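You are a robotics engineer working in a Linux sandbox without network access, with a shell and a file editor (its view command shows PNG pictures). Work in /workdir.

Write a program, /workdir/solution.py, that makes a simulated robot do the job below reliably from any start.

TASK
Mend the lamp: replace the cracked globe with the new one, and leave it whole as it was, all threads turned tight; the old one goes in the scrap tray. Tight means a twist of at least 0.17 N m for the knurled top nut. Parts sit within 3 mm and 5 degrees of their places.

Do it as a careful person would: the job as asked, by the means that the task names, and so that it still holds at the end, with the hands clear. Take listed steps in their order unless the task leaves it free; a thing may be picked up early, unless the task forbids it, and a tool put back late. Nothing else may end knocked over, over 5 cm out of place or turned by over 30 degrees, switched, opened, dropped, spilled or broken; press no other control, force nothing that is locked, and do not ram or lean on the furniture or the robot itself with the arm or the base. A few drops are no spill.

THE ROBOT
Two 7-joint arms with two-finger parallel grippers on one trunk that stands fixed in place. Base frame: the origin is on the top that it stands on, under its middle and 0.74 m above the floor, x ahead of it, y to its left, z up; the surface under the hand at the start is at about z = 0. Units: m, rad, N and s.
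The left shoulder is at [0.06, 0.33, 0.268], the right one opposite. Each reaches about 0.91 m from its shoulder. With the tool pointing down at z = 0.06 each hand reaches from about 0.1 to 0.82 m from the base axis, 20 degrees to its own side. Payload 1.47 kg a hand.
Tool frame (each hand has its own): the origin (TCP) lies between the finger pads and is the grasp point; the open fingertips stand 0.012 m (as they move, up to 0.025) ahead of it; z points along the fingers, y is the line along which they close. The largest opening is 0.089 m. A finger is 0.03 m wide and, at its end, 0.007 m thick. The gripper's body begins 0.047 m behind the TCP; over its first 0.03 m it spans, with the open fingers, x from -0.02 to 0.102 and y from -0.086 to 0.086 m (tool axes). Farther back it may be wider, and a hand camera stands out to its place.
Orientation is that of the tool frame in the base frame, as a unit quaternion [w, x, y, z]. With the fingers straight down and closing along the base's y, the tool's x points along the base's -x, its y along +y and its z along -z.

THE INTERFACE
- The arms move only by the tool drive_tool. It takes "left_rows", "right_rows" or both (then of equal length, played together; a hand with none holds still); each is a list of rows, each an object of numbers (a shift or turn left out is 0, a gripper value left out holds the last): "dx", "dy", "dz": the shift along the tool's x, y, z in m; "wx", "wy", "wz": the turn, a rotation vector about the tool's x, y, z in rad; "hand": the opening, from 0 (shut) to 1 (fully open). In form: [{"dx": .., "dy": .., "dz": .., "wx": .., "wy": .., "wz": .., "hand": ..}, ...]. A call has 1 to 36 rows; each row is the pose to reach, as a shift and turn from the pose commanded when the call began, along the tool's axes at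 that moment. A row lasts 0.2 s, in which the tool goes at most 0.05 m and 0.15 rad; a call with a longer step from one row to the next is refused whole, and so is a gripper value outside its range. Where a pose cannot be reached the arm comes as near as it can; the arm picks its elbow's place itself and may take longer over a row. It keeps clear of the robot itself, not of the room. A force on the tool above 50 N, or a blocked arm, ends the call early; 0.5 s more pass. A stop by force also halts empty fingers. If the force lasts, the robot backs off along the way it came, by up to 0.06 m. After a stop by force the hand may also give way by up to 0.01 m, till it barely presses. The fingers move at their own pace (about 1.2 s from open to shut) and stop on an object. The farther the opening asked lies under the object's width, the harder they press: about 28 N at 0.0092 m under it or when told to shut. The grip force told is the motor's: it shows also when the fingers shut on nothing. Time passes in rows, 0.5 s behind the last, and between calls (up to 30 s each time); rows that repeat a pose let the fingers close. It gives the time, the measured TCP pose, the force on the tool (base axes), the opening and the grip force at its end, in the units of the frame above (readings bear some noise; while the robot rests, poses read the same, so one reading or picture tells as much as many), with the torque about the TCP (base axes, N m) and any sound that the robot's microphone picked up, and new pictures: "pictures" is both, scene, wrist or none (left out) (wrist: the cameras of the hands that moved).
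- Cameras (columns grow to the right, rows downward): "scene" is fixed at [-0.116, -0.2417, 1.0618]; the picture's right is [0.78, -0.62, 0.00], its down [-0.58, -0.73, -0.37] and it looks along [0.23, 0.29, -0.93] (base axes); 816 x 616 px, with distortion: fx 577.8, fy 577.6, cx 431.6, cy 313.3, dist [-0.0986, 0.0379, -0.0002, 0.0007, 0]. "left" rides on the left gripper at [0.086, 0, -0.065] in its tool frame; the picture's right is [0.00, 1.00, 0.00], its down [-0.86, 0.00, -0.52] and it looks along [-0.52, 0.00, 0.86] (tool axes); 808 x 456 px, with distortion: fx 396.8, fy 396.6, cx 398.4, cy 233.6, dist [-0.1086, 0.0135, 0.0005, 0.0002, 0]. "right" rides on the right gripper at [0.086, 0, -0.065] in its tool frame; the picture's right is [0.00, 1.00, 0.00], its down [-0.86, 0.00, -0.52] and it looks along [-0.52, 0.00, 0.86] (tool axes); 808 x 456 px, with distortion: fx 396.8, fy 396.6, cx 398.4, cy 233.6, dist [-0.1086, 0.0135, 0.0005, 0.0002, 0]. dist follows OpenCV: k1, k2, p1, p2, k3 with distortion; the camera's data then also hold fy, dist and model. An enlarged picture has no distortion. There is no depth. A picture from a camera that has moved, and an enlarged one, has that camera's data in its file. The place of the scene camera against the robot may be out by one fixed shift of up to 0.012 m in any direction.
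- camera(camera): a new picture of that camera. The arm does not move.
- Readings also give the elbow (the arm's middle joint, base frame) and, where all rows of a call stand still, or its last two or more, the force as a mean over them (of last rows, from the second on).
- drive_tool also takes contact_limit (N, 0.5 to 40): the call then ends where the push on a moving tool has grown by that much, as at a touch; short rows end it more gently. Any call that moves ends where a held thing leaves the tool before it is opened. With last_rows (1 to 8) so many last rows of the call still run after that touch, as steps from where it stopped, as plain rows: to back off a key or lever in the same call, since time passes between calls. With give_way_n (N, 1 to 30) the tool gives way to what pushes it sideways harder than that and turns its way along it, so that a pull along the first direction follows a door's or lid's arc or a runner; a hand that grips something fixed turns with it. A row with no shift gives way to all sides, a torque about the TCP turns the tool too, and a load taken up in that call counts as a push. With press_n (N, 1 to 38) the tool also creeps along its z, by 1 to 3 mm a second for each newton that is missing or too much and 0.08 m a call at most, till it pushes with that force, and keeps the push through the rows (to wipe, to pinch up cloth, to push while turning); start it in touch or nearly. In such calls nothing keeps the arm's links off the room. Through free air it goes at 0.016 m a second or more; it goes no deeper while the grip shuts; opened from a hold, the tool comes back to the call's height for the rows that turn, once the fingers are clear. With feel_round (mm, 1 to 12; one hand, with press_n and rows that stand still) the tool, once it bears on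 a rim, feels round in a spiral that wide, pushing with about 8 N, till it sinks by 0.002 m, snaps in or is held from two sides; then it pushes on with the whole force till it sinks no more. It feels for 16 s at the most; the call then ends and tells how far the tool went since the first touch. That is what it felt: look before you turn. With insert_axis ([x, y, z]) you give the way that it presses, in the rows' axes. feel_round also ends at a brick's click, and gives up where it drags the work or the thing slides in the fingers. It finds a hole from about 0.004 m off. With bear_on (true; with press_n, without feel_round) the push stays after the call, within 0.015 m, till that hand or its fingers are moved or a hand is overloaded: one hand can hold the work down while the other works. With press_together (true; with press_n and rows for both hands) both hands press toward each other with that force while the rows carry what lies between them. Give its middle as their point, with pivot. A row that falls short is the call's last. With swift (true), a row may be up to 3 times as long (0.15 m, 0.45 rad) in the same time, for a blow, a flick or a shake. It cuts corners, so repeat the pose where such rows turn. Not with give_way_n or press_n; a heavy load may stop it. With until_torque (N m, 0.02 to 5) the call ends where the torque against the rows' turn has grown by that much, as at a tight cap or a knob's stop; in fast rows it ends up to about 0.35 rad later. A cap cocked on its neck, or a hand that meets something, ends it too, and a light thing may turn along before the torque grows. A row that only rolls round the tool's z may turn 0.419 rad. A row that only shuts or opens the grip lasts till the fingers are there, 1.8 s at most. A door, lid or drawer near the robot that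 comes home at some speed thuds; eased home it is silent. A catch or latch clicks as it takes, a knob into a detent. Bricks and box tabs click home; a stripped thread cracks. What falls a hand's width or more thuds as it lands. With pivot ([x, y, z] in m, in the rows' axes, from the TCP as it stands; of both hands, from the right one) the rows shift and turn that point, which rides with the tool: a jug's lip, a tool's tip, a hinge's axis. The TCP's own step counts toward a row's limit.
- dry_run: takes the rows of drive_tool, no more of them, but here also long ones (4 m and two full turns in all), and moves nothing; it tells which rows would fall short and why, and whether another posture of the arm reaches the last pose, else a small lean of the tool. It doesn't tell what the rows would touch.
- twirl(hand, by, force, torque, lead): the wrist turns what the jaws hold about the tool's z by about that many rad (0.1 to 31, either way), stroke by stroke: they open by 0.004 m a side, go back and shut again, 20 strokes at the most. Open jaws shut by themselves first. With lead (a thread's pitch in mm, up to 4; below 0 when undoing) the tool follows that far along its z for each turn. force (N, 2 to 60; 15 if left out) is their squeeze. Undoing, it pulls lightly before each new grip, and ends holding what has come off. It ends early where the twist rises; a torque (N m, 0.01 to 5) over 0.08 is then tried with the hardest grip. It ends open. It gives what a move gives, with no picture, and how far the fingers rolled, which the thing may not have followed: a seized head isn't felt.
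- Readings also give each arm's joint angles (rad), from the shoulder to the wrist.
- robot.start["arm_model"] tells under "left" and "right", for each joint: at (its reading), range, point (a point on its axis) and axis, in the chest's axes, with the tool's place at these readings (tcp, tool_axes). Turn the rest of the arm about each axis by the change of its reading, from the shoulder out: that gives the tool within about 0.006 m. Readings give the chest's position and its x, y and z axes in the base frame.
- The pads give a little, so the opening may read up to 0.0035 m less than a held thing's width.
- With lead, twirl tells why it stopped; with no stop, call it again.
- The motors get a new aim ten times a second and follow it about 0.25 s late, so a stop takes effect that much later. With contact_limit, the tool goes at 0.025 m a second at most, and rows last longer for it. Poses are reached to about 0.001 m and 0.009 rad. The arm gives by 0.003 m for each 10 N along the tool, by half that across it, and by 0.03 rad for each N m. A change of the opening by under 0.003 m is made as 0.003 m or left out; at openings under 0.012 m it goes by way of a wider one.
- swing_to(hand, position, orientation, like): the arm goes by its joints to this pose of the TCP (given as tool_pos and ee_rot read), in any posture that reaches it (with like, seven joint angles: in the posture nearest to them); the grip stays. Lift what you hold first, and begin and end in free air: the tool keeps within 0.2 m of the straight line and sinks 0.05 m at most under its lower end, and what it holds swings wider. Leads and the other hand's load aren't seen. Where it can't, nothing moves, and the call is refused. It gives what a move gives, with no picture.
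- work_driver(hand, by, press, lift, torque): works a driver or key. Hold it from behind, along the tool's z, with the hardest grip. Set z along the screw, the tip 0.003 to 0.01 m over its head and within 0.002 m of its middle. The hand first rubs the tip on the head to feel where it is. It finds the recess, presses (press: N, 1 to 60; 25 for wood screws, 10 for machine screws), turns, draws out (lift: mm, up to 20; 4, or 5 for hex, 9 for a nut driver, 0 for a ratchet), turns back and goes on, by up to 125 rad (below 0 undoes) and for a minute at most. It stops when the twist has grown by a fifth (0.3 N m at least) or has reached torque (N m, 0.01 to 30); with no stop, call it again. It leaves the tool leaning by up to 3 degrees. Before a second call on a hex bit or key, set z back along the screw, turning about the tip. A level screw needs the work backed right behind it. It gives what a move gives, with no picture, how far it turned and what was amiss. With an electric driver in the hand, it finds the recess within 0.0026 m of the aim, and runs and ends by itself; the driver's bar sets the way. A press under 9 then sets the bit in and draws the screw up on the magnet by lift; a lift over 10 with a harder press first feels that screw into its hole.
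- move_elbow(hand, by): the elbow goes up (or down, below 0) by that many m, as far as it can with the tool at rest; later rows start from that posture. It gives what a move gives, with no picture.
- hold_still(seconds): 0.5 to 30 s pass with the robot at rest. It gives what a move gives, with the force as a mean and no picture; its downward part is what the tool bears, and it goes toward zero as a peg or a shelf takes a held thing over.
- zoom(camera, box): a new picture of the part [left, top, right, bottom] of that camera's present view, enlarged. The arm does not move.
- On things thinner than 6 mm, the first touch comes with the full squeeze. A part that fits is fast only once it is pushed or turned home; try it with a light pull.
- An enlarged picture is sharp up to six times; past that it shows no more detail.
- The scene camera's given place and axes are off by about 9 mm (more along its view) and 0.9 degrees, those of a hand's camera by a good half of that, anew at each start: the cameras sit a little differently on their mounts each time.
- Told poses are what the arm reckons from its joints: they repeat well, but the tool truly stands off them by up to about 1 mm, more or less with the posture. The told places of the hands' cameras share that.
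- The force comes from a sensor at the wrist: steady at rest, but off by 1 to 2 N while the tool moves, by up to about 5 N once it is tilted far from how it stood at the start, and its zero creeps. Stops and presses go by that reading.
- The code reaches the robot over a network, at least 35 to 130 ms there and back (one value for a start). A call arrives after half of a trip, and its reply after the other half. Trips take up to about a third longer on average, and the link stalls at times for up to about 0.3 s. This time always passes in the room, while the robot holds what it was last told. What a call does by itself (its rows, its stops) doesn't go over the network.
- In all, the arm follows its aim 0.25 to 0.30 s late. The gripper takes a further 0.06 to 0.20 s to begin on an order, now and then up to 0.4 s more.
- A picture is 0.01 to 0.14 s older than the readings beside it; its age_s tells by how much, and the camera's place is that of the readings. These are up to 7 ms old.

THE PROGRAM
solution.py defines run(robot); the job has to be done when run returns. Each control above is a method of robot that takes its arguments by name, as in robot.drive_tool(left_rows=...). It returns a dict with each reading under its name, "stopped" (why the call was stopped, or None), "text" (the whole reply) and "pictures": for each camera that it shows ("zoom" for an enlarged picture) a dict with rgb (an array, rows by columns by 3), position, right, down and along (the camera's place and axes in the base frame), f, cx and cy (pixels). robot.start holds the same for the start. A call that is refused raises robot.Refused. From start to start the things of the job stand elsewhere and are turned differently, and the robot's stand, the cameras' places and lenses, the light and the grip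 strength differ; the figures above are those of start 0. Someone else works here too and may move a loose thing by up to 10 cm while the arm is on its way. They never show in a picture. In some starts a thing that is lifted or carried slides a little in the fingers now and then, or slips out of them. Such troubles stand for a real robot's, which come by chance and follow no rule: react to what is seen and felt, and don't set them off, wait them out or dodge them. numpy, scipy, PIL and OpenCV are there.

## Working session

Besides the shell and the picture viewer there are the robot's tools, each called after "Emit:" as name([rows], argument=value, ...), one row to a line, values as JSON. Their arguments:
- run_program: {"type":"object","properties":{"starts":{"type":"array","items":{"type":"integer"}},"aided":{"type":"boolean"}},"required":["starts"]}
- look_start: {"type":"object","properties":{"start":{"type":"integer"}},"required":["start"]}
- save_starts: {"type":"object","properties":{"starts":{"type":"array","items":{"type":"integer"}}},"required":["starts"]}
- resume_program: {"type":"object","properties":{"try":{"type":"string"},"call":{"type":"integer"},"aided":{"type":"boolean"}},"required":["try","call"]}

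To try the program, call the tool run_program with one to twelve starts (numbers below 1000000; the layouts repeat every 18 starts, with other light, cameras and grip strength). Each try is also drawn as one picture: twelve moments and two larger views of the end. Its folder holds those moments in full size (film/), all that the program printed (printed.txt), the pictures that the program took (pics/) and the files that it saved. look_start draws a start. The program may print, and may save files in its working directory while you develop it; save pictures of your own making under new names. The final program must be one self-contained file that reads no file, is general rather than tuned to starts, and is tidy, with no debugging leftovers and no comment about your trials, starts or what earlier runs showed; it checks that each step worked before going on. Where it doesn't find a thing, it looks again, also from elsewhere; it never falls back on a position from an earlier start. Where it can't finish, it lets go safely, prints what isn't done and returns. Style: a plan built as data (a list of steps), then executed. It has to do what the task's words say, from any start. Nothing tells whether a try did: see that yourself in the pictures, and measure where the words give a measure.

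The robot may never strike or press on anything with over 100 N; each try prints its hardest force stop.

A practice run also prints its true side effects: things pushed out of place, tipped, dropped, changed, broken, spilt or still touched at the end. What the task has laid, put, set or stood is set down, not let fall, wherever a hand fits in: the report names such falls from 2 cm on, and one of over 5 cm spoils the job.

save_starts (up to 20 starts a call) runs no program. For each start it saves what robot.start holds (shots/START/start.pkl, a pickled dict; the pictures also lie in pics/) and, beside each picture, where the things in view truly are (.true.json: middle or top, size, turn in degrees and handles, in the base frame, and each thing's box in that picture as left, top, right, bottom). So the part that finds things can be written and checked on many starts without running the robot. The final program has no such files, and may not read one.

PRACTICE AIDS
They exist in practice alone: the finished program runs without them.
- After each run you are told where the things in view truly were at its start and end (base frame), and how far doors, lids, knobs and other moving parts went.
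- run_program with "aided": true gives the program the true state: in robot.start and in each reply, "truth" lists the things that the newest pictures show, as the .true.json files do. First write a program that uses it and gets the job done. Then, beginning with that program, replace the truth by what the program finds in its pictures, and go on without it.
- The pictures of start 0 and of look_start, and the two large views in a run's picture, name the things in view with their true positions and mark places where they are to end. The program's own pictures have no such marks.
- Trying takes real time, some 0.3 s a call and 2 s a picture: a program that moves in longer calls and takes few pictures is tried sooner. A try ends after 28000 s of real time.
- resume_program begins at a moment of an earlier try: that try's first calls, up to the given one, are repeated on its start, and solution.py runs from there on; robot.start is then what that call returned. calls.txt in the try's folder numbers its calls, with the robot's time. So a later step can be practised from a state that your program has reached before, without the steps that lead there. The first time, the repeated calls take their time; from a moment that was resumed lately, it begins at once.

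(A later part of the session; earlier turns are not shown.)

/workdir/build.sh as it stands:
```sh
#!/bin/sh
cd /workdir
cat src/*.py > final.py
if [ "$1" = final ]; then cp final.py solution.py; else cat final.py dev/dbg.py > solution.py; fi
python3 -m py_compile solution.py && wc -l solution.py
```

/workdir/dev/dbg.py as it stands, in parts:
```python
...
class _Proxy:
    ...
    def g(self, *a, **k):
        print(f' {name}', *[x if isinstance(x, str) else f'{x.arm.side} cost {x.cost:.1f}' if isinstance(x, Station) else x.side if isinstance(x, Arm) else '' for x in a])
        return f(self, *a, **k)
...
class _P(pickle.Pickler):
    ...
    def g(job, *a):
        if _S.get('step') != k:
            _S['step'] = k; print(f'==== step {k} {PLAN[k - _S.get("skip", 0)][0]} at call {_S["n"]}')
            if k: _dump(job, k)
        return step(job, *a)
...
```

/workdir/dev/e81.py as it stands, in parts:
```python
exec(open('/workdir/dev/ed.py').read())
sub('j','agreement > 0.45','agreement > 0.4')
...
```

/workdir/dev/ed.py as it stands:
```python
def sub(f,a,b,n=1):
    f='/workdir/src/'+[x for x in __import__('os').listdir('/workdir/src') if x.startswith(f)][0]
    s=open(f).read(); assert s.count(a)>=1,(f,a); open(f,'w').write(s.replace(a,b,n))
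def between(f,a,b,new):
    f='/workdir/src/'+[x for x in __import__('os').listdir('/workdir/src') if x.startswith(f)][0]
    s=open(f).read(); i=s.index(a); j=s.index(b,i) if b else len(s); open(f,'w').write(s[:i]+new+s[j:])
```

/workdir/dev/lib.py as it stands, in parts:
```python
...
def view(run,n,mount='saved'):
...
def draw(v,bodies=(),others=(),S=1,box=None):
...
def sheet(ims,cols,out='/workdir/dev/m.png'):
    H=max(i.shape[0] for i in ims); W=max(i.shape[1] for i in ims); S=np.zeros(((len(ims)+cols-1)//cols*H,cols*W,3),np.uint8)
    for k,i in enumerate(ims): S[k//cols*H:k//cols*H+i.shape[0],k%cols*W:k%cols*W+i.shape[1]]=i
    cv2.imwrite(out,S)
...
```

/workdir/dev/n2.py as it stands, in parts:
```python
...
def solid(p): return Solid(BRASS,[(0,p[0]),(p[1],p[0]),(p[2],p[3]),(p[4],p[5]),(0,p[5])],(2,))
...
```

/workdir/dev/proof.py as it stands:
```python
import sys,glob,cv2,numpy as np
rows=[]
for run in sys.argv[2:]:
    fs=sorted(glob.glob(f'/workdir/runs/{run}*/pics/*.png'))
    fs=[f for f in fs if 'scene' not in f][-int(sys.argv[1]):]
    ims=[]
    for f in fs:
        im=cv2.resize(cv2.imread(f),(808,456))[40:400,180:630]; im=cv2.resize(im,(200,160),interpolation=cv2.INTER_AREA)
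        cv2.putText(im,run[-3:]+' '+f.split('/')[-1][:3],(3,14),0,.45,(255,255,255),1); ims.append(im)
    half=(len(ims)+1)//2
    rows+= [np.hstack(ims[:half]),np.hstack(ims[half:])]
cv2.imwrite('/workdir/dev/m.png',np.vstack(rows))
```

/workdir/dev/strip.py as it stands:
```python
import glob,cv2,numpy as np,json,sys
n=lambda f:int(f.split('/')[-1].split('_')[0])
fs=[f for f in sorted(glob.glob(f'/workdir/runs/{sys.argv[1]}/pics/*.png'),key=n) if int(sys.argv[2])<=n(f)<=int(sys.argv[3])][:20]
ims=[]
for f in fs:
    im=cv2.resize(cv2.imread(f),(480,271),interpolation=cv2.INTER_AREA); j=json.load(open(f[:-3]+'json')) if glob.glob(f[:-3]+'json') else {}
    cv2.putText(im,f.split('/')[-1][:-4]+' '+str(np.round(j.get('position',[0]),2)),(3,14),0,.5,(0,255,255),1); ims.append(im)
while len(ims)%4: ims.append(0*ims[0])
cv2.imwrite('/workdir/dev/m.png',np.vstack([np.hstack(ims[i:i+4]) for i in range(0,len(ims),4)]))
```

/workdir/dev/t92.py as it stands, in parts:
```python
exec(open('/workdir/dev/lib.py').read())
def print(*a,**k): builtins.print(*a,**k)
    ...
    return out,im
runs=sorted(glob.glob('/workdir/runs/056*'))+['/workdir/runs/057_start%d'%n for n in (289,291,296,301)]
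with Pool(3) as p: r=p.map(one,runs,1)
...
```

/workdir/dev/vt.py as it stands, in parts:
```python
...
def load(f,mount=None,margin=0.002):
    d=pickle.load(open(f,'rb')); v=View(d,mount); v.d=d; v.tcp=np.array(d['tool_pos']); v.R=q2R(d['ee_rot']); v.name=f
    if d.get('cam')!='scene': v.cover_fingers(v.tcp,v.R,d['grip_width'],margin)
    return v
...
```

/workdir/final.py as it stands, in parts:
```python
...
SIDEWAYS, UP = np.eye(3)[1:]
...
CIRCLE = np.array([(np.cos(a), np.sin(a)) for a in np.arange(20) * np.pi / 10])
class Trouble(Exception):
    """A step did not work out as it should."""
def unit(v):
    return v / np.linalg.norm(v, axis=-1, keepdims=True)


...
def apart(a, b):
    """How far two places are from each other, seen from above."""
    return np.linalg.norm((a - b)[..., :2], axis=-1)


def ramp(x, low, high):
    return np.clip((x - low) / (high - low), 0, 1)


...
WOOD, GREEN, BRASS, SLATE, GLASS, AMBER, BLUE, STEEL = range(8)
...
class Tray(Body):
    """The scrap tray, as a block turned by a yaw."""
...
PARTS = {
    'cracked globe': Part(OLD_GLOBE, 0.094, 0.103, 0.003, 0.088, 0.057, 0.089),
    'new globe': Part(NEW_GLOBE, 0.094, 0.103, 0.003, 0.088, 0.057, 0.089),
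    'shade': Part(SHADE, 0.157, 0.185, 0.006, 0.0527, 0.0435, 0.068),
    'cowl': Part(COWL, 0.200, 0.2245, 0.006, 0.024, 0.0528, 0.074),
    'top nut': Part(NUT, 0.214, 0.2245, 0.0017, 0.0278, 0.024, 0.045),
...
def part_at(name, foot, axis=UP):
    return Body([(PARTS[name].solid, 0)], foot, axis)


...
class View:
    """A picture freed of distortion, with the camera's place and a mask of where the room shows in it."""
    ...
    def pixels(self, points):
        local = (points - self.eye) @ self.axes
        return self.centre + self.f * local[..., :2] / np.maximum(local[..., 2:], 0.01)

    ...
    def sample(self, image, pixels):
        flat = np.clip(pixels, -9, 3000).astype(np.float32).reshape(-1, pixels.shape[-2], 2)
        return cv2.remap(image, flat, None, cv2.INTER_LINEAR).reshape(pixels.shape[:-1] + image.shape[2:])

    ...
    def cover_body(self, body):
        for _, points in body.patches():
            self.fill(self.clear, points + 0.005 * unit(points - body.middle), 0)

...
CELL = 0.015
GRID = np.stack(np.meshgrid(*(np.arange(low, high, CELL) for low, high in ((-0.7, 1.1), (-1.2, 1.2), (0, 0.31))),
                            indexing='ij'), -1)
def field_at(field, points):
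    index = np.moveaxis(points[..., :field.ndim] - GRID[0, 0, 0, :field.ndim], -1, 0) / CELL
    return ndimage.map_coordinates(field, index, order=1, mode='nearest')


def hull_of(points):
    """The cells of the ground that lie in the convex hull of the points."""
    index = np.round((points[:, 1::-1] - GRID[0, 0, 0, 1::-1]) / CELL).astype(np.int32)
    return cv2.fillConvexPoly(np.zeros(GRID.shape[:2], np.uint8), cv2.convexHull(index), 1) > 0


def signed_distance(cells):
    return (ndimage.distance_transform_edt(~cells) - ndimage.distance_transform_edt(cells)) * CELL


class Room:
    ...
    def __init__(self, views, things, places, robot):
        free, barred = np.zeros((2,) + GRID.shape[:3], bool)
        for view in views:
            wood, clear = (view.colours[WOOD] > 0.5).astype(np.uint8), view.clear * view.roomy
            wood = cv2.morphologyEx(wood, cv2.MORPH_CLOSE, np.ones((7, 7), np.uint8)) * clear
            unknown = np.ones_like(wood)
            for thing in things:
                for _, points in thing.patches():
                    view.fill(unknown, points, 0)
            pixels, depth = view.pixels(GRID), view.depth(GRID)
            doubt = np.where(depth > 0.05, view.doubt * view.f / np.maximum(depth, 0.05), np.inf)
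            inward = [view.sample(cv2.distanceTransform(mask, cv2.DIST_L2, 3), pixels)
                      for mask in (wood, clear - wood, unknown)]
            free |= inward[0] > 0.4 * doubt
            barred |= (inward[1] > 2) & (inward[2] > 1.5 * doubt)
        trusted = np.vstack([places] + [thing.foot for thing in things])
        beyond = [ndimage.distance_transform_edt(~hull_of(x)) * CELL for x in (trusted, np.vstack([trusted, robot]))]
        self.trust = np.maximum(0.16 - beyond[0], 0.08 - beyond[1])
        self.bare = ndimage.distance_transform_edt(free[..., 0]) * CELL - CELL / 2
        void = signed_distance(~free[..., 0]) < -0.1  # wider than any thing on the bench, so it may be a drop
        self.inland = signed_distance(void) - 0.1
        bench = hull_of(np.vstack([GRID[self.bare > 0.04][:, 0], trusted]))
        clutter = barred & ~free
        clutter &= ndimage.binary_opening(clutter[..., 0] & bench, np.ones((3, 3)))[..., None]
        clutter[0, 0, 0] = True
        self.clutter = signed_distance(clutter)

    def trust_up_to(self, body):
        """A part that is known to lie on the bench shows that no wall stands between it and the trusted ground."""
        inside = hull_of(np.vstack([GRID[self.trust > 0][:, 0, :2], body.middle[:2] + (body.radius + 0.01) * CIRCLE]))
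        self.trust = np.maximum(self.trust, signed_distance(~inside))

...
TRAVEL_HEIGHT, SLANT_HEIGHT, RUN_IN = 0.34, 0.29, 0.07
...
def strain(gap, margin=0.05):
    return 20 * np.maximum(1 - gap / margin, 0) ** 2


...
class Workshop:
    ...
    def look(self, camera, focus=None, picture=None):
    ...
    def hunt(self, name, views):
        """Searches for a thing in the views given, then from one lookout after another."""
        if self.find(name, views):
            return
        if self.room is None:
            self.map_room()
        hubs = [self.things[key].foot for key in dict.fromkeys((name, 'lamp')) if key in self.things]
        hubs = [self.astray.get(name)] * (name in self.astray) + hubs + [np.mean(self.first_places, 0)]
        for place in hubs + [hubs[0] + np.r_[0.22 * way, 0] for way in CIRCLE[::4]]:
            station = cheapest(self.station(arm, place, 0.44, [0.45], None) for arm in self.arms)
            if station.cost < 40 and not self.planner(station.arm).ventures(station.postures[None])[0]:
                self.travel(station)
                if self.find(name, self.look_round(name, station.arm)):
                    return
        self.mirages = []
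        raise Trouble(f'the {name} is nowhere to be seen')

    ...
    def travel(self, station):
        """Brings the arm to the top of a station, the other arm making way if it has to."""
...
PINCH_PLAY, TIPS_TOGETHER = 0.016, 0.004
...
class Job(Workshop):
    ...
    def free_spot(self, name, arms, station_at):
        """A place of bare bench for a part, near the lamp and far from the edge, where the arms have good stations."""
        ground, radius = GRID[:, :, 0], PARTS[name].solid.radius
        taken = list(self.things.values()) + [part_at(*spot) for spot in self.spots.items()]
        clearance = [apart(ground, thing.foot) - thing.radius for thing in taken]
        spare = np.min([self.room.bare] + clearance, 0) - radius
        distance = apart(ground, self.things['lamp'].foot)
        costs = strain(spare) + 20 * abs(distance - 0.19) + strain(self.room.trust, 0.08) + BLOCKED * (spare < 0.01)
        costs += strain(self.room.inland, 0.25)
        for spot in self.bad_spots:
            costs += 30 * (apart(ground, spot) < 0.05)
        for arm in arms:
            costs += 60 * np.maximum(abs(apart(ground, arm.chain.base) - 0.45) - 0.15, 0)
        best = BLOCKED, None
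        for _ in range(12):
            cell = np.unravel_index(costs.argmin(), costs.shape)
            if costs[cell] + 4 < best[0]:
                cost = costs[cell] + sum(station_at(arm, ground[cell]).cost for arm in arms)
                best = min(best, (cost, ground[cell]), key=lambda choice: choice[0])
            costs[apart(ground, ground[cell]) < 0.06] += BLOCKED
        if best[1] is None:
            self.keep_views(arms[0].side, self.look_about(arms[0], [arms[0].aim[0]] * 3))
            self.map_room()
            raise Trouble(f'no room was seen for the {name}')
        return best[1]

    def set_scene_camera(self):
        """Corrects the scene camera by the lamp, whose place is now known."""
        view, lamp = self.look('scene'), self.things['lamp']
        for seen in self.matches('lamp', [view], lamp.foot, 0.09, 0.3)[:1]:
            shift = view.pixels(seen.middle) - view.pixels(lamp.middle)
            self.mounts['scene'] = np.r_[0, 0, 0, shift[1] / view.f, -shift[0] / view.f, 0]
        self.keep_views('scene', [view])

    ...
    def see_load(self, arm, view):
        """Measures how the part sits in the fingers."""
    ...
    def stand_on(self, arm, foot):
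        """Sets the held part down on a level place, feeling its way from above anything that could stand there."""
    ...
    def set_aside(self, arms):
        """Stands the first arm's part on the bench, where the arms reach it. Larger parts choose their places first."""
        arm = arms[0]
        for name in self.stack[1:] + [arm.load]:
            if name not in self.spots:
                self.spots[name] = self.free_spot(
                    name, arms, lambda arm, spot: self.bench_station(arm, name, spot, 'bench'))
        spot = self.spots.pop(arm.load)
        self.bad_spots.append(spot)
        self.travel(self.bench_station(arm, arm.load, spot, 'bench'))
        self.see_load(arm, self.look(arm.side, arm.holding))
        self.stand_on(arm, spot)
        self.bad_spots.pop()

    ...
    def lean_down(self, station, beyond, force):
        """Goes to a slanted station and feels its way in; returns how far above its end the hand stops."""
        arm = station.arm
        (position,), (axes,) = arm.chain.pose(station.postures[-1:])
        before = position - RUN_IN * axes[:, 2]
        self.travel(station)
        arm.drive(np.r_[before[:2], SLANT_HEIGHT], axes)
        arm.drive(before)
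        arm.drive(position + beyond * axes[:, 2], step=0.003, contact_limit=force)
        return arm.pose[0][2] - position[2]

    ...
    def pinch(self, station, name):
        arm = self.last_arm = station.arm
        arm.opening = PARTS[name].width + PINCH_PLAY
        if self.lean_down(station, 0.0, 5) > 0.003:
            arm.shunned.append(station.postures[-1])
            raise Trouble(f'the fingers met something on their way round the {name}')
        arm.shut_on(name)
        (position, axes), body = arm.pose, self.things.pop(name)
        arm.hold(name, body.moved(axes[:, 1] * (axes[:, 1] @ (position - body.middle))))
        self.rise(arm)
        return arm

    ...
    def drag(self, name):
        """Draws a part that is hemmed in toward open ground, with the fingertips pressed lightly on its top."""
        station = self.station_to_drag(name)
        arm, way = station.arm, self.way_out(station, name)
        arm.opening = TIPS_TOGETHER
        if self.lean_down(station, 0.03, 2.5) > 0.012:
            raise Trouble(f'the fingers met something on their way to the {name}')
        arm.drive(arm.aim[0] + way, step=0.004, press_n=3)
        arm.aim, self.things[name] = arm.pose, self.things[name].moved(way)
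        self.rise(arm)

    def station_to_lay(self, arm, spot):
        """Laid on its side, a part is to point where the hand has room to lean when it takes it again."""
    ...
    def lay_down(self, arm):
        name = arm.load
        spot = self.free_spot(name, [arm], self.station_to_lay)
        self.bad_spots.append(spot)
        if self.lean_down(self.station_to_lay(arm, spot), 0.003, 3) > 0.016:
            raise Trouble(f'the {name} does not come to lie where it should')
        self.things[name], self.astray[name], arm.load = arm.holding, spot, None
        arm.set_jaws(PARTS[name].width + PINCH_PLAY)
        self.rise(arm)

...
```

```bash
cd /workdir && cp solution.py dev/solution_v11.py && cp -r src dev/src_v11 && python3 - <<'EOF'
exec(open('dev/ed.py').read())
between('f',"        self.bare = ndimage","        bench = hull_of(","""        self.set_ground(free[..., 0])
""")
sub('f',"""    def trust_up_to(""","""    def set_ground(self, ground):
        \"\"\"Measures how far the bare ground reaches to anything else, and to any gap so wide that it may be a drop.\"\"\"
        self.ground, self.bare = ground, ndimage.distance_transform_edt(ground) * CELL - CELL / 2
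        self.inland = signed_distance(signed_distance(~ground) < -0.1) - 0.1

    def strike_out(self, view):
        \"\"\"From afar, a wall beyond the bench's edge looks like more bench; this view from above corrects that.\"\"\"
        other = (view.colours[WOOD] < 0.5).astype(np.uint8) * view.clear * view.roomy
        other, cells = cv2.morphologyEx(other, cv2.MORPH_OPEN, np.ones((13, 13), np.uint8)), GRID[:, :, 0]
        self.set_ground(self.ground & ((view.sample(other, view.pixels(cells)) == 0) | (apart(cells, view.eye) > 0.35)))

    def trust_up_to(""")
sub('j',"""        costs += strain(self.room.inland, 0.25)
""","""        footings = np.array([thing.foot for thing in self.things.values()] + [arm.chain.base for arm in self.arms])
        costs += strain(self.room.inland, 0.25) + 60 * ramp(signed_distance(hull_of(footings)), 0.2, 0.3)
""")
sub('j',"""    def set_scene_camera(self):""","""    def check_spot(self, arm, spot, view):
        \"\"\"Makes sure that there is bare bench where the held part is to go.\"\"\"
        for body in [arm.holding, *self.things.values()]:
            view.cover_body(body)
        self.room.strike_out(view)
        if field_at(self.room.bare, spot[None])[0] < PARTS[arm.load].solid.radius + 0.005:
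            raise Trouble(f'there is no bare bench under the {arm.load}')

    def set_scene_camera(self):""")
sub('j',"""        self.see_load(arm, self.look(arm.side, arm.holding))
        self.stand_on(arm, spot)
""","""        view = self.look(arm.side, arm.holding)
        self.see_load(arm, view)
        self.check_spot(arm, spot, view)
        self.stand_on(arm, spot)
""")
sub('j',"""\"\"\"Goes to a slanted station and feels its way in; returns""","""\"\"\"Feels its way in from the top of a slanted station; returns""")
sub('j',"""        before = position - RUN_IN * axes[:, 2]
        self.travel(station)
""","""        before = position - RUN_IN * axes[:, 2]
""")
sub('j',"""        arm.opening = PARTS[name].width + PINCH_PLAY
        if self.lean_down""","""        self.travel(station)
        arm.opening = PARTS[name].width + PINCH_PLAY
        if self.lean_down""")
sub('j',"""        arm.opening = TIPS_TOGETHER
        if self.lean_down""","""        self.travel(station)
        arm.opening = TIPS_TOGETHER
        if self.lean_down""")
sub('j',"""        if self.lean_down(self.station_to_lay(arm, spot), 0.003, 3) > 0.016:
""","""        station = self.station_to_lay(arm, spot)
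        self.travel(station)
        self.check_spot(arm, spot, self.look(arm.side))
        if self.lean_down(station, 0.003, 3) > 0.016:
""")
EOF
cat src/*.py > final.py; awk 'length>120' final.py; grep -n "lean_down" final.py; cat > dev/t93.py <<'EOF'
exec(open('/workdir/dev/lib.py').read())
def print(*a,**k): builtins.print(*a,**k)
def test(v,bodies,spot,name):
    room=object.__new__(Room); g=np.ones(GRID.shape[:2],bool); g[0,0]=0; room.set_ground(g)
    for b in bodies: v.cover_body(b)
    room.strike_out(v); m=field_at(room.bare,spot[None])[0]-PARTS[name].solid.radius
    im=draw(v)
    for u in v.pixels(GRID[:,:,0][~room.ground]): cv2.circle(im,tuple(np.clip(u,-99,2000).astype(int).tolist()),2,(0,0,255),-1)
    cv2.polylines(im,[v.pixels(spot+np.c_[PARTS[name].solid.radius*CIRCLE,np.zeros(20)]).astype(np.int32)],True,(0,255,0),2)
    cv2.putText(im,f'{m:.3f}',(100,30),0,1,(255,255,0),2)
    return m,cv2.resize(im,None,fx=.55,fy=.55,interpolation=cv2.INTER_AREA)
res=[]
f='/workdir/runs/060_start426/pics/224_left'; p=json.load(open(f+'.json')); p['rgb']=cv2.imread(f+'.png')[:,:,::-1]; v=View(p); v.number=224
x=-0.86*v.axes[:,1]-0.52*v.axes[:,2]; tcp=v.eye-0.086*unit(x*[1,1,0])-0.065*UP; print(tcp)
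res.append(test(v,[part_at('shade',tcp-PARTS['shade'].grip*UP)],tcp*[1,1,0],'shade')); print('426',res[0][0])
for run in sorted(glob.glob('/workdir/runs/056*'))+sorted(glob.glob('/workdir/runs/052*')):
    run=run.split('/')[-1]; out=run
    for n in range(8,26):
        try: d=pickle.load(open(f'/workdir/runs/{run}/view_{n:03d}.pkl','rb'))
        except FileNotFoundError: continue
        if d['camera']=='scene' or not d['arms'][d['camera']][3]: continue
        pos=d['arms'][d['camera']][0][0]
        if min(apart(pos,d['things'][k][0]) for k in ('lamp','tray'))<0.075: continue
        v=view(run+'/../'+run,n)
        bodies=[v.held,v.lamp]+[Tray(*t) if k=='tray' else part_at(k,*t) for k,t in d['things'].items() if k!='lamp']
        res.append(test(v,bodies,v.held.foot*[1,1,0],v.load)); out+=f' {v.load}:{res[-1][0]:.3f}'
    print(out)
sheet([im for m,im in sorted(res,key=lambda r:r[0])[:12]],4)
EOF
cd dev && time timeout 200 python3 t93.py
```

```text
1842:    def lean_down(self, station, beyond, force):
1866:        if self.lean_down(station, 0.0, 5) > 0.003:
1902:        if self.lean_down(station, 0.03, 2.5) > 0.012:
1927:        if self.lean_down(station, 0.003, 3) > 0.016:
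[0.3198 0.5099 0.3409]
426 -0.0516473339045085
056_start275 top nut:0.160 cowl:0.041 shade:0.115
056_start279 top nut:0.101 cowl:0.160 shade:0.261
056_start282 top nut:0.010 cowl:0.025 shade:0.040
056_start283 top nut:0.055 cowl:0.261 shade:0.051
056_start286 top nut:1.403 cowl:0.050 shade:0.040
056_start288 top nut:0.176 cowl:0.073 shade:0.039
056_start290 top nut:0.119 cowl:0.104 shade:0.190
056_start300 top nut:0.040 cowl:0.086 shade:0.075
052_start100 top nut:0.139 cowl:0.053 shade:0.057
052_start103 top nut:0.057 cowl:1.500 shade:0.040
052_start106 top nut:1.459 cowl:1.408 shade:0.038
052_start107 top nut:0.055 cowl:0.055 shade:0.038
052_start113 top nut:0.191 cowl:0.107 shade:0.054
052_start117 top nut:0.100 cowl:0.130 shade:0.167
052_start120 top nut:1.516 cowl:0.025 shade:0.041
052_start121 top nut:0.070 cowl:0.200 shade:0.040
052_start138 top nut:0.010 cowl:0.025 shade:0.029
052_start139 top nut:0.087 cowl:0.211 shade:0.040
052_start92 top nut:0.119 cowl:0.103 shade:0.189
052_start93 top nut:0.146 cowl:0.056 shade:0.101
real	0m5.673s
user	0m4.128s
sys	0m0.410s
```

View /workdir/dev/m.png

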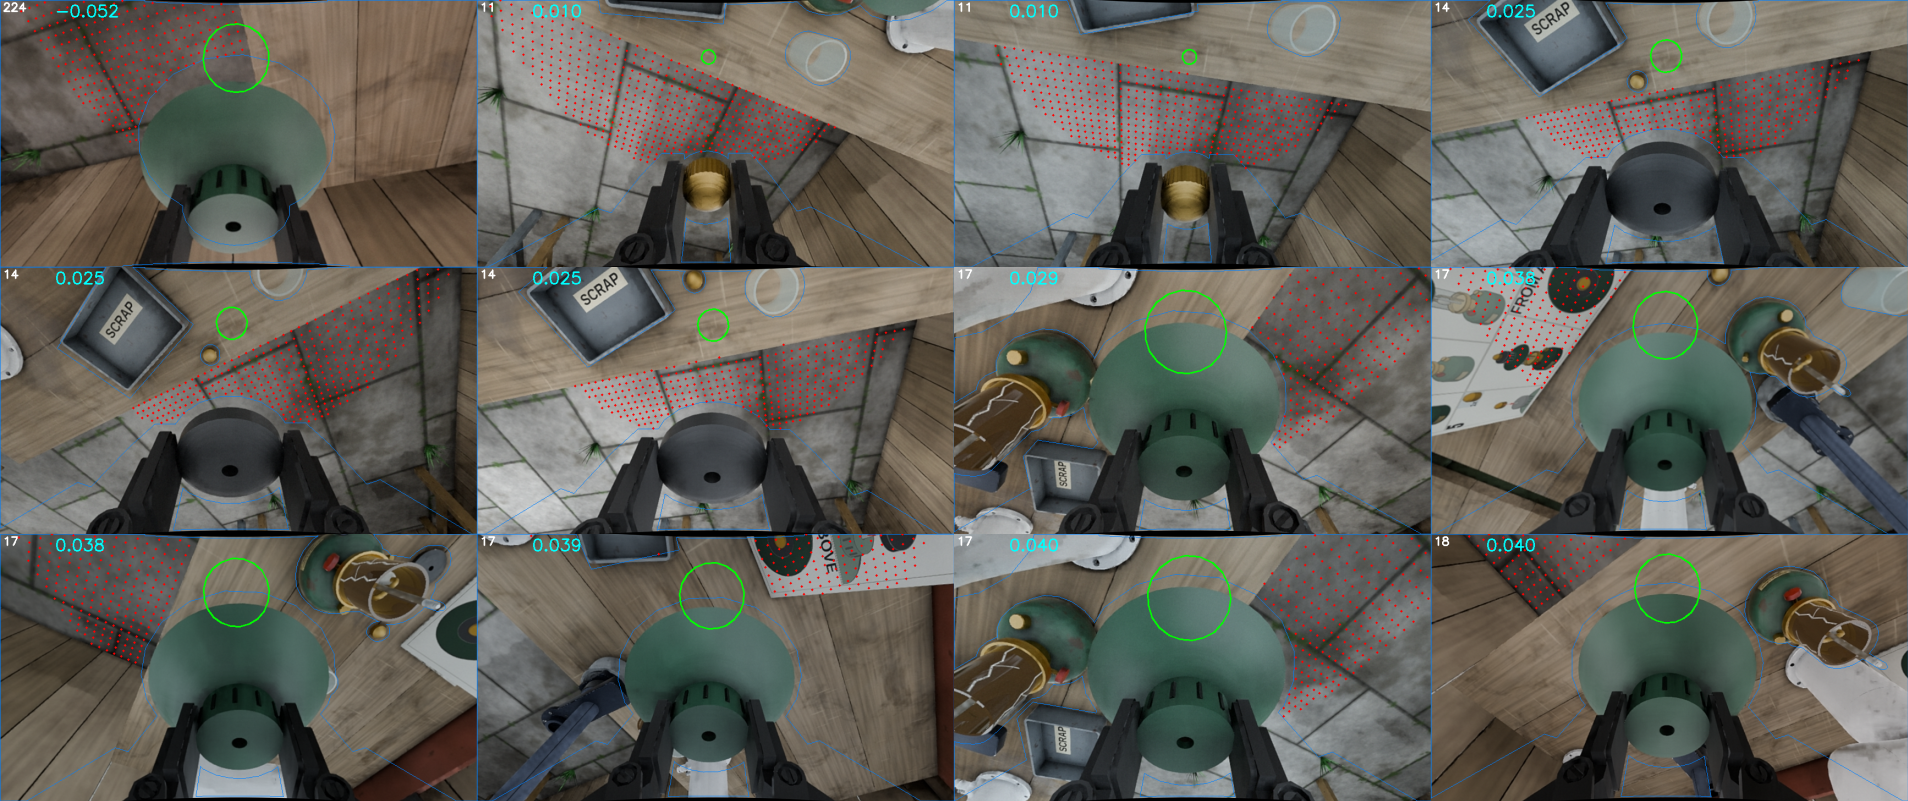

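```bash
cd /workdir && ./build.sh final && awk 'length>120' solution.py | wc -l; diff dev/solution_v11.py solution.py
```

```text
2003 solution.py
0
637,639c637
<         self.bare = ndimage.distance_transform_edt(free[..., 0]) * CELL - CELL / 2
<         void = signed_distance(~free[..., 0]) < -0.1  # wider than any thing on the bench, so it may be a drop
<         self.inland = signed_distance(void) - 0.1
---
>         self.set_ground(free[..., 0])
645a644,654
>     def set_ground(self, ground):
>         """Measures how far the bare ground reaches to anything else, and to any gap so wide that it may be a drop."""
>         self.ground, self.bare = ground, ndimage.distance_transform_edt(ground) * CELL - CELL / 2
>         self.inland = signed_distance(signed_distance(~ground) < -0.1) - 0.1
> 
>     def strike_out(self, view):
>         """From afar, a wall beyond the bench's edge looks like more bench; this view from above corrects that."""
>         other = (view.colours[WOOD] < 0.5).astype(np.uint8) * view.clear * view.roomy
>         other, cells = cv2.morphologyEx(other, cv2.MORPH_OPEN, np.ones((13, 13), np.uint8)), GRID[:, :, 0]
>         self.set_ground(self.ground & ((view.sample(other, view.pixels(cells)) == 0) | (apart(cells, view.eye) > 0.35)))
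> 
1464c1473,1474
<         costs += strain(self.room.inland, 0.25)
---
>         footings = np.array([thing.foot for thing in self.things.values()] + [arm.chain.base for arm in self.arms])
>         costs += strain(self.room.inland, 0.25) + 60 * ramp(signed_distance(hull_of(footings)), 0.2, 0.3)
1481a1492,1499
>     def check_spot(self, arm, spot, view):
>         """Makes sure that there is bare bench where the held part is to go."""
>         for body in [arm.holding, *self.things.values()]:
>             view.cover_body(body)
>         self.room.strike_out(view)
>         if field_at(self.room.bare, spot[None])[0] < PARTS[arm.load].solid.radius + 0.005:
>             raise Trouble(f'there is no bare bench under the {arm.load}')
> 
1693c1711,1713
<         self.see_load(arm, self.look(arm.side, arm.holding))
---
>         view = self.look(arm.side, arm.holding)
>         self.see_load(arm, view)
>         self.check_spot(arm, spot, view)
1823c1843
<         """Goes to a slanted station and feels its way in; returns how far above its end the hand stops."""
---
>         """Feels its way in from the top of a slanted station; returns how far above its end the hand stops."""
1827d1846
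<         self.travel(station)
1844a1864
>         self.travel(station)
1879a1900
>         self.travel(station)
1903c1924,1927
<         if self.lean_down(self.station_to_lay(arm, spot), 0.003, 3) > 0.016:
---
>         station = self.station_to_lay(arm, spot)
>         self.travel(station)
>         self.check_spot(arm, spot, self.look(arm.side))
>         if self.lean_down(station, 0.003, 3) > 0.016:
```

Emit:
run_program(starts=[444,462,433,435,437,438,439,442], aided=false)

```text
start 444: the program ran to its end; ended at 936 s after 479 calls; force stops 0; side effects: none; picture: runs/061_start444/film.png
truly, at the start (base frame, m): new globe middle [0.187, 0.182, 0.04], turned 122.0 degrees; lamp shade middle [0.07, 0.15, 0.179], turned 90.0 degrees; vent cowl middle [0.07, 0.15, 0.207], turned 90.0 degrees; knurled top nut middle [0.07, 0.15, 0.224], turned 90.0 degrees; scrap tray top [0.157, -0.071, 0.004], turned 107.0 degrees; scrap tray middle [0.157, -0.071, 0.02], turned 107.0 degrees
truly, at the end (base frame, m): new globe middle [0.07, 0.15, 0.134], turned -173.0 degrees; lamp shade middle [0.07, 0.149, 0.178], turned -147.0 degrees; vent cowl middle [0.07, 0.149, 0.207], turned 32.0 degrees; knurled top nut middle [0.07, 0.15, 0.223], turned -1.0 degrees; cracked globe middle [0.159, -0.073, 0.044], turned 123.0 degrees; scrap tray top [0.157, -0.071, 0.004], turned 107.0 degrees; lamp tank middle [0.07, 0.15, 0.112], turned 74.0 degrees; lamp leaflet middle [-0.196, 0.009, 0.133], turned 93.0 degrees; scrap tray middle [0.157, -0.071, 0.02], turned 107.0 degrees
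find the lamp, the scrap tray and the new globe: the right camera is set
unscrew the top nut and set it aside: the right arm refused a move: it found no way there; nothing moved
set the cowl aside: the left camera is set
fit the new globe: the left arm could not make way
put the shade back: the left arm took another posture than planned
The top nut took a twist of 0.33 N m.
The lamp is mended.

start 462: the program ran to its end; ended at 1415 s after 664 calls; force stops 0; side effects: none; picture: runs/061_start462/film.png
truly, at the start (base frame, m): new globe middle [0.187, 0.182, 0.04], turned 122.0 degrees; lamp shade middle [0.07, 0.15, 0.179], turned 90.0 degrees; vent cowl middle [0.07, 0.15, 0.207], turned 90.0 degrees; knurled top nut middle [0.07, 0.15, 0.224], turned 90.0 degrees
truly, at the end (base frame, m): lamp shade middle [0.07, 0.15, 0.178], turned 70.0 degrees; vent cowl middle [0.07, 0.15, 0.207], turned -106.0 degrees; knurled top nut middle [0.07, 0.151, 0.223], turned -131.0 degrees; cracked globe middle [0.157, -0.072, 0.044], turned 69.0 degrees; scrap tray top [0.157, -0.071, 0.004], turned 107.0 degrees; lamp tank middle [0.07, 0.151, 0.112], turned 75.0 degrees; lamp leaflet middle [-0.196, 0.009, 0.133], turned 93.0 degrees; scrap tray middle [0.157, -0.071, 0.02], turned 107.0 degrees
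find the lamp, the scrap tray and the new globe: the right camera is set
set the cowl aside: the place is out of reach
set the shade aside: the right arm refused a move: it found no way there; nothing moved
set the shade aside: the right arm refused a move: it found no way there; nothing moved
set the shade aside: the left arm could not make way
put the cracked globe in the scrap tray: the right arm refused a move: it found no way there; nothing moved
fit the new globe: the new globe is not in the fingers
fit the new globe: the left arm refused a move: it found no way there; nothing moved
fit the new globe: the left arm could not make way
fit the new globe: the new globe does not come to lie where it should
fit the new globe: no room was seen for the new globe
fit the new globe: the left arm took another posture than planned
fit the new globe: the left arm refused a move: it found no way there; nothing moved
put the shade back: the left arm could not make way
put the shade back: the left arm took another posture than planned
put the shade back: the right arm refused a move: it found no way there; nothing moved
put the cowl back: the cowl is not in the fingers
start the top nut on its thread: the left camera is set
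The top nut took a twist of 0.32 N m.
The lamp is mended.

start 433: the program ran to its end; ended at 691 s after 414 calls; force stops 0; side effects: none; picture: runs/061_start433/film.png
truly, at the start (base frame, m): new globe middle [0.28, -0.021, 0.04], turned 173.0 degrees; lamp shade middle [0.438, -0.198, 0.179], turned 135.0 degrees; vent cowl middle [0.438, -0.198, 0.207], turned 135.0 degrees; knurled top nut middle [0.438, -0.198, 0.224], turned 135.0 degrees; cracked globe middle [0.438, -0.198, 0.134], turned 135.0 degrees; scrap tray top [0.656, -0.302, 0.004], turned 162.0 degrees; lamp leaflet middle [0.44, -0.611, 0.133], turned 152.0 degrees
truly, at the end (base frame, m): new globe middle [0.44, -0.199, 0.134], turned 134.0 degrees; lamp shade middle [0.44, -0.198, 0.178], turned 136.0 degrees; vent cowl middle [0.44, -0.198, 0.207], turned -75.0 degrees; knurled top nut middle [0.44, -0.199, 0.223], turned 74.0 degrees; cracked globe middle [0.657, -0.3, 0.044], turned 178.0 degrees; scrap tray top [0.656, -0.302, 0.004], turned 162.0 degrees; lamp tank middle [0.44, -0.199, 0.112], turned 132.0 degrees; scrap tray middle [0.656, -0.302, 0.02], turned 162.0 degrees
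find the lamp, the scrap tray and the new globe: the right camera is set
The top nut took a twist of 0.32 N m.
The lamp is mended.

start 435: the program ran to its end; ended at 716 s after 421 calls; force stops 0; side effects: none; picture: runs/061_start435/film.png
truly, at the start (base frame, m): new globe middle [0.225, -0.158, 0.04], turned 179.0 degrees; lamp shade middle [0.13, -0.05, 0.179], turned -90.0 degrees; vent cowl middle [0.13, -0.05, 0.207], turned -90.0 degrees; knurled top nut middle [0.13, -0.05, 0.224], turned -90.0 degrees; scrap tray top [0.138, 0.143, 0.004], turned -70.0 degrees; lamp leaflet middle [0.394, 0.146, 0.133], turned -89.0 degrees
truly, at the end (base frame, m): lamp shade middle [0.128, -0.05, 0.178], turned 103.0 degrees; vent cowl middle [0.129, -0.05, 0.207], turned -39.0 degrees; knurled top nut middle [0.129, -0.05, 0.223], turned -94.0 degrees; cracked globe middle [0.14, 0.135, 0.044], turned -97.0 degrees; scrap tray top [0.138, 0.143, 0.004], turned -70.0 degrees; lamp tank middle [0.129, -0.05, 0.112], turned -91.0 degrees; scrap tray middle [0.138, 0.143, 0.02], turned -70.0 degrees; lamp leaflet middle [0.394, 0.146, 0.133], turned -89.0 degrees
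find the lamp, the scrap tray and the new globe: the left camera is set
put the shade back: the shade stands elsewhere
The top nut took a twist of 0.30 N m.
The lamp is mended.

start 437: the program ran to its end; ended at 739 s after 424 calls; force stops 0; side effects: none; picture: runs/061_start437/film.png
truly, at the start (base frame, m): new globe middle [-0.003, -0.195, 0.04], turned -37.0 degrees; lamp shade middle [0.13, -0.15, 0.179], turned -90.0 degrees; vent cowl middle [0.13, -0.15, 0.207], turned -90.0 degrees; knurled top nut middle [0.13, -0.15, 0.224], turned -90.0 degrees; scrap tray top [0.242, 0.165, 0.004], turned -79.0 degrees; lamp leaflet middle [0.511, -0.009, 0.133], turned -89.0 degrees; scrap tray middle [0.242, 0.165, 0.02], turned -79.0 degrees
truly, at the end (base frame, m): lamp shade middle [0.133, -0.151, 0.178], turned -117.0 degrees; vent cowl middle [0.133, -0.151, 0.207], turned -84.0 degrees; knurled top nut middle [0.133, -0.15, 0.223], turned -31.0 degrees; cracked globe middle [0.241, 0.167, 0.044], turned -76.0 degrees; scrap tray top [0.242, 0.165, 0.004], turned -79.0 degrees; lamp tank middle [0.133, -0.15, 0.112], turned -95.0 degrees
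find the lamp, the scrap tray and the new globe: the left camera is set
The top nut took a twist of 0.33 N m.
The lamp is mended.

start 438: the program ran to its end; ended at 929 s after 509 calls; force stops 0; side effects: none; picture: runs/061_start438/film.png
truly, at the start (base frame, m): new globe middle [0.258, -0.01, 0.04], turned 177.0 degrees; lamp shade middle [0.438, -0.198, 0.179], turned 135.0 degrees; vent cowl middle [0.438, -0.198, 0.207], turned 135.0 degrees; knurled top nut middle [0.438, -0.198, 0.224], turned 135.0 degrees; cracked globe middle [0.438, -0.198, 0.134], turned 135.0 degrees; scrap tray top [0.633, -0.312, 0.004], turned 119.0 degrees; lamp leaflet middle [0.393, -0.564, 0.133], turned 137.0 degrees
truly, at the end (base frame, m): new globe middle [0.442, -0.198, 0.134], turned 135.0 degrees; lamp shade middle [0.442, -0.198, 0.178], turned 146.0 degrees; vent cowl middle [0.442, -0.198, 0.207], turned 78.0 degrees; knurled top nut middle [0.441, -0.198, 0.223], turned -34.0 degrees; cracked globe middle [0.634, -0.308, 0.044], turned 92.0 degrees; scrap tray top [0.633, -0.312, 0.004], turned 119.0 degrees; lamp tank middle [0.441, -0.198, 0.112], turned 129.0 degrees; scrap tray middle [0.633, -0.312, 0.02], turned 119.0 degrees; lamp leaflet middle [0.393, -0.564, 0.133], turned 137.0 degrees
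find the lamp, the scrap tray and the new globe: the right camera is set
unscrew the top nut and set it aside: the left arm was stopped: stopped (right hand): the held thing left the tool; the commanded pose is now the measured one
The top nut took a twist of 0.33 N m.
The lamp is mended.

start 439: the program ran to its end; ended at 743 s after 419 calls; force stops 0; side effects: none; picture: runs/061_start439/film.png
truly, at the start (base frame, m): new globe middle [0.49, -0.061, 0.04], turned -92.0 degrees; lamp shade middle [0.438, -0.198, 0.179], turned 135.0 degrees; vent cowl middle [0.438, -0.198, 0.207], turned 135.0 degrees; knurled top nut middle [0.438, -0.198, 0.224], turned 135.0 degrees; cracked globe middle [0.438, -0.198, 0.134], turned 135.0 degrees; scrap tray top [0.543, -0.365, 0.004], turned 123.0 degrees; lamp tank middle [0.438, -0.198, 0.112], turned 135.0 degrees
truly, at the end (base frame, m): new globe middle [0.44, -0.193, 0.134], turned -81.0 degrees; lamp shade middle [0.44, -0.193, 0.178], turned 145.0 degrees; vent cowl middle [0.44, -0.194, 0.207], turned 145.0 degrees; knurled top nut middle [0.439, -0.194, 0.223], turned 79.0 degrees; cracked globe middle [0.545, -0.366, 0.044], turned 120.0 degrees; scrap tray top [0.543, -0.365, 0.004], turned 123.0 degrees; lamp tank middle [0.439, -0.194, 0.112], turned 146.0 degrees; scrap tray middle [0.543, -0.365, 0.02], turned 123.0 degrees
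find the lamp, the scrap tray and the new globe: the right camera is set
fit the new globe: the new globe stands elsewhere
The top nut took a twist of 0.31 N m.
The lamp is mended.

start 442: the program ran to its end; ended at 723 s after 425 calls; force stops 0; side effects: none; picture: runs/061_start442/film.png
truly, at the start (base frame, m): new globe middle [0.122, -0.193, 0.04], turned 177.0 degrees; lamp shade middle [0.13, -0.05, 0.179], turned -90.0 degrees; vent cowl middle [0.13, -0.05, 0.207], turned -90.0 degrees; knurled top nut middle [0.13, -0.05, 0.224], turned -90.0 degrees; cracked globe middle [0.13, -0.05, 0.134], turned -90.0 degrees; scrap tray top [0.182, 0.153, 0.004], turned -117.0 degrees; lamp leaflet middle [0.423, 0.227, 0.133], turned -84.0 degrees
truly, at the end (base frame, m): new globe middle [0.128, -0.052, 0.134], turned 159.0 degrees; lamp shade middle [0.128, -0.052, 0.178], turned -162.0 degrees; vent cowl middle [0.128, -0.053, 0.207], turned -164.0 degrees; knurled top nut middle [0.128, -0.052, 0.223], turned -88.0 degrees; cracked globe middle [0.178, 0.155, 0.044], turned -135.0 degrees; scrap tray top [0.182, 0.153, 0.004], turned -117.0 degrees; lamp tank middle [0.128, -0.052, 0.112], turned -95.0 degrees; scrap tray middle [0.182, 0.153, 0.02], turned -117.0 degrees
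find the lamp, the scrap tray and the new globe: the right camera is set
fit the new globe: the left camera is set
The top nut took a twist of 0.32 N m.
The lamp is mended.
```

```bash
cd /workdir && cp -r src dev/src_v12 && python3 dev/proof.py 18 061_start462 061_start435 061_start437
```

```text
(no output)
```

View /workdir/dev/m.png

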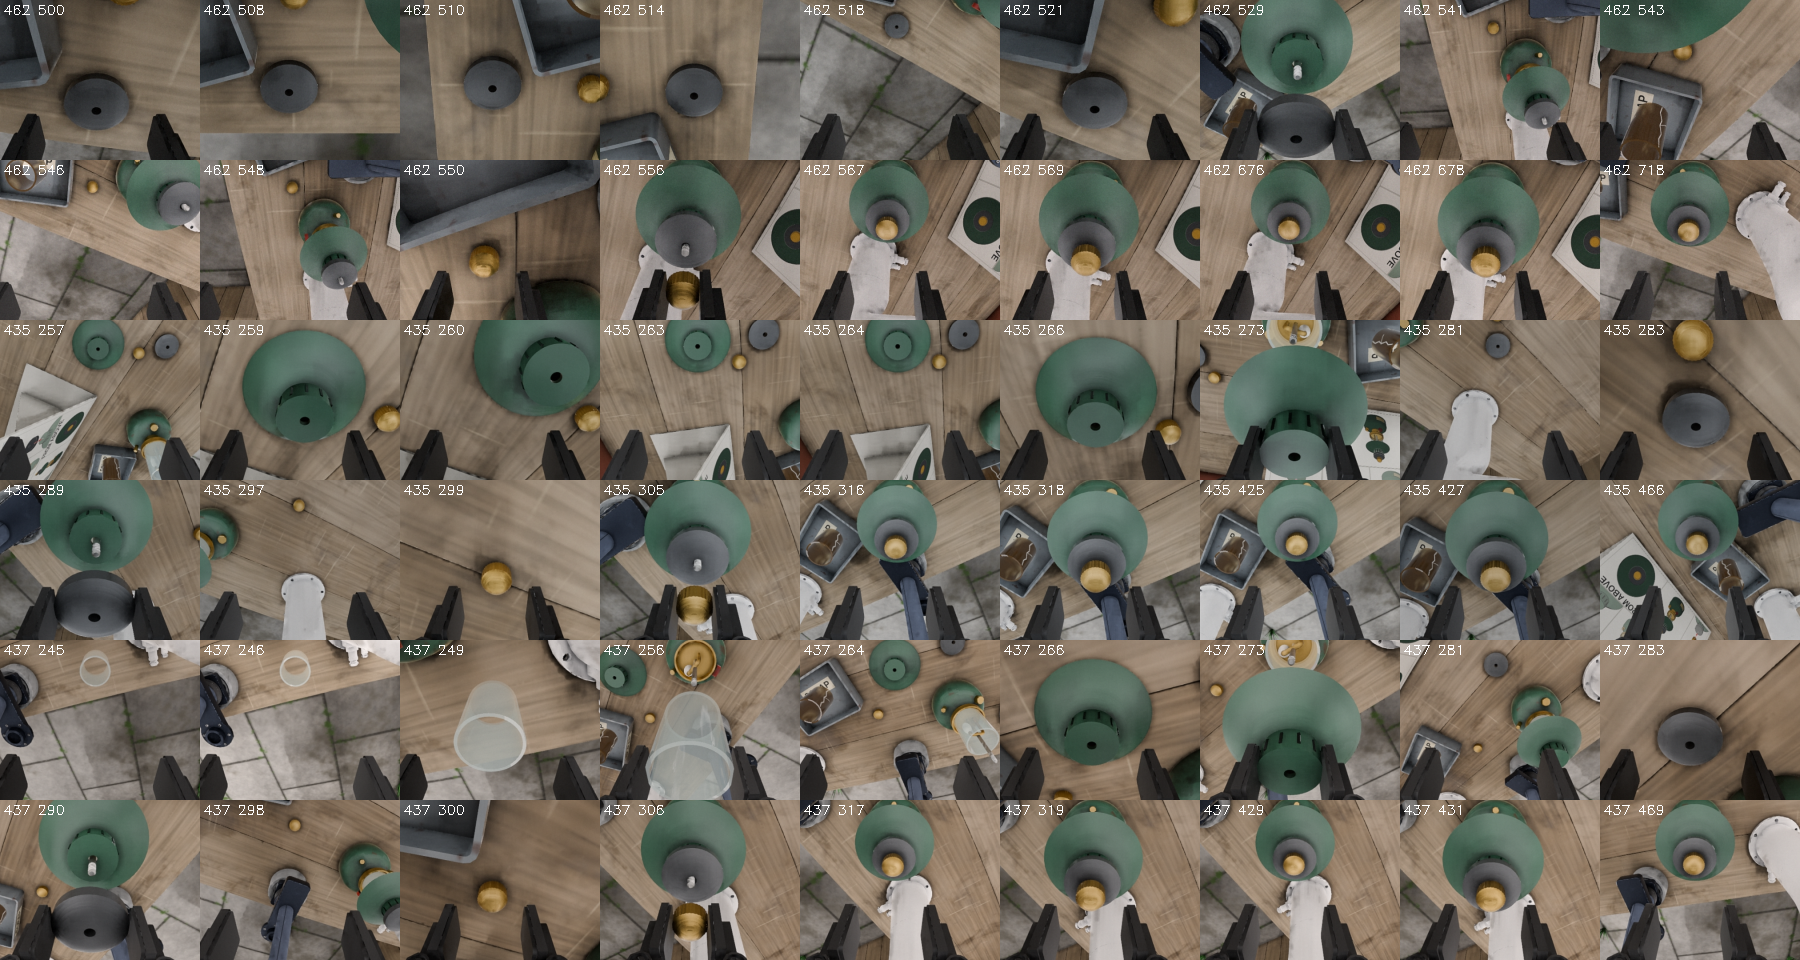

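Emit:
run_program(starts=[441,445], aided=false)

```text
start 441: the program ran to its end; ended at 694 s after 434 calls; force stops 0; side effects: none; picture: runs/062_start441/film.png
truly, at the start (base frame, m): new globe middle [0.39, 0.502, 0.04], turned 16.0 degrees; lamp shade middle [0.42, 0.3, 0.179], turned 90.0 degrees; vent cowl middle [0.42, 0.3, 0.207], turned 90.0 degrees; knurled top nut middle [0.42, 0.3, 0.224], turned 90.0 degrees; cracked globe middle [0.42, 0.3, 0.134], turned 90.0 degrees; scrap tray top [0.47, 0.041, 0.004], turned 128.0 degrees; lamp leaflet middle [0.218, 0.022, 0.133], turned 96.0 degrees; scrap tray middle [0.47, 0.041, 0.02], turned 128.0 degrees
truly, at the end (base frame, m): new globe middle [0.42, 0.3, 0.134], turned -20.0 degrees; lamp shade middle [0.421, 0.3, 0.178], turned 90.0 degrees; vent cowl middle [0.421, 0.3, 0.207], turned -105.0 degrees; knurled top nut middle [0.42, 0.3, 0.223], turned 92.0 degrees; cracked globe middle [0.469, 0.041, 0.044], turned 47.0 degrees; scrap tray top [0.47, 0.041, 0.004], turned 128.0 degrees; lamp tank middle [0.42, 0.3, 0.112], turned 88.0 degrees; scrap tray middle [0.47, 0.041, 0.02], turned 128.0 degrees; lamp leaflet middle [0.223, 0.024, 0.133], turned 95.0 degrees
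find the lamp, the scrap tray and the new globe: the left camera is set
unscrew the top nut and set it aside: the top nut is not in the fingers
The top nut took a twist of 0.35 N m.
The lamp is mended.

start 445: the program ran to its end; ended at 804 s after 461 calls; force stops 0; side effects: none; picture: runs/062_start445/film.png
truly, at the start (base frame, m): new globe middle [0.203, -0.129, 0.04], turned 165.0 degrees; lamp shade middle [0.22, -0.3, 0.179], turned 90.0 degrees; vent cowl middle [0.22, -0.3, 0.207], turned 90.0 degrees; knurled top nut middle [0.22, -0.3, 0.224], turned 90.0 degrees; cracked globe middle [0.22, -0.3, 0.134], turned 90.0 degrees; scrap tray top [0.195, -0.609, 0.004], turned 100.0 degrees
truly, at the end (base frame, m): new globe middle [0.22, -0.301, 0.134], turned 95.0 degrees; lamp shade middle [0.219, -0.302, 0.178], turned -7.0 degrees; vent cowl middle [0.219, -0.302, 0.207], turned -7.0 degrees; knurled top nut middle [0.22, -0.301, 0.223], turned 147.0 degrees; cracked globe middle [0.196, -0.614, 0.044], turned 72.0 degrees; scrap tray top [0.195, -0.609, 0.004], turned 100.0 degrees; lamp tank middle [0.22, -0.301, 0.112], turned 85.0 degrees; scrap tray middle [0.195, -0.609, 0.02], turned 100.0 degrees
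find the lamp, the scrap tray and the new globe: the left camera is set
loosen the top nut: the right arm refused a move: it found no way there; nothing moved
put the cracked globe in the scrap tray: the right camera is set
put the shade back: the right arm could not make way
start the top nut on its thread: the top nut stands elsewhere
start the top nut on its thread: the top nut stands elsewhere
The top nut took a twist of 0.33 N m.
The lamp is mended.
```

```bash
cd /workdir && cmp solution.py runs/062_start445/solution.py && cmp solution.py runs/061_start444/solution.py && echo same-as-tested; grep -n "open(\|pickle\|truth\|DEV" solution.py; python3 dev/strip.py 061_start462 420 500
```

```text
same-as-tested
```

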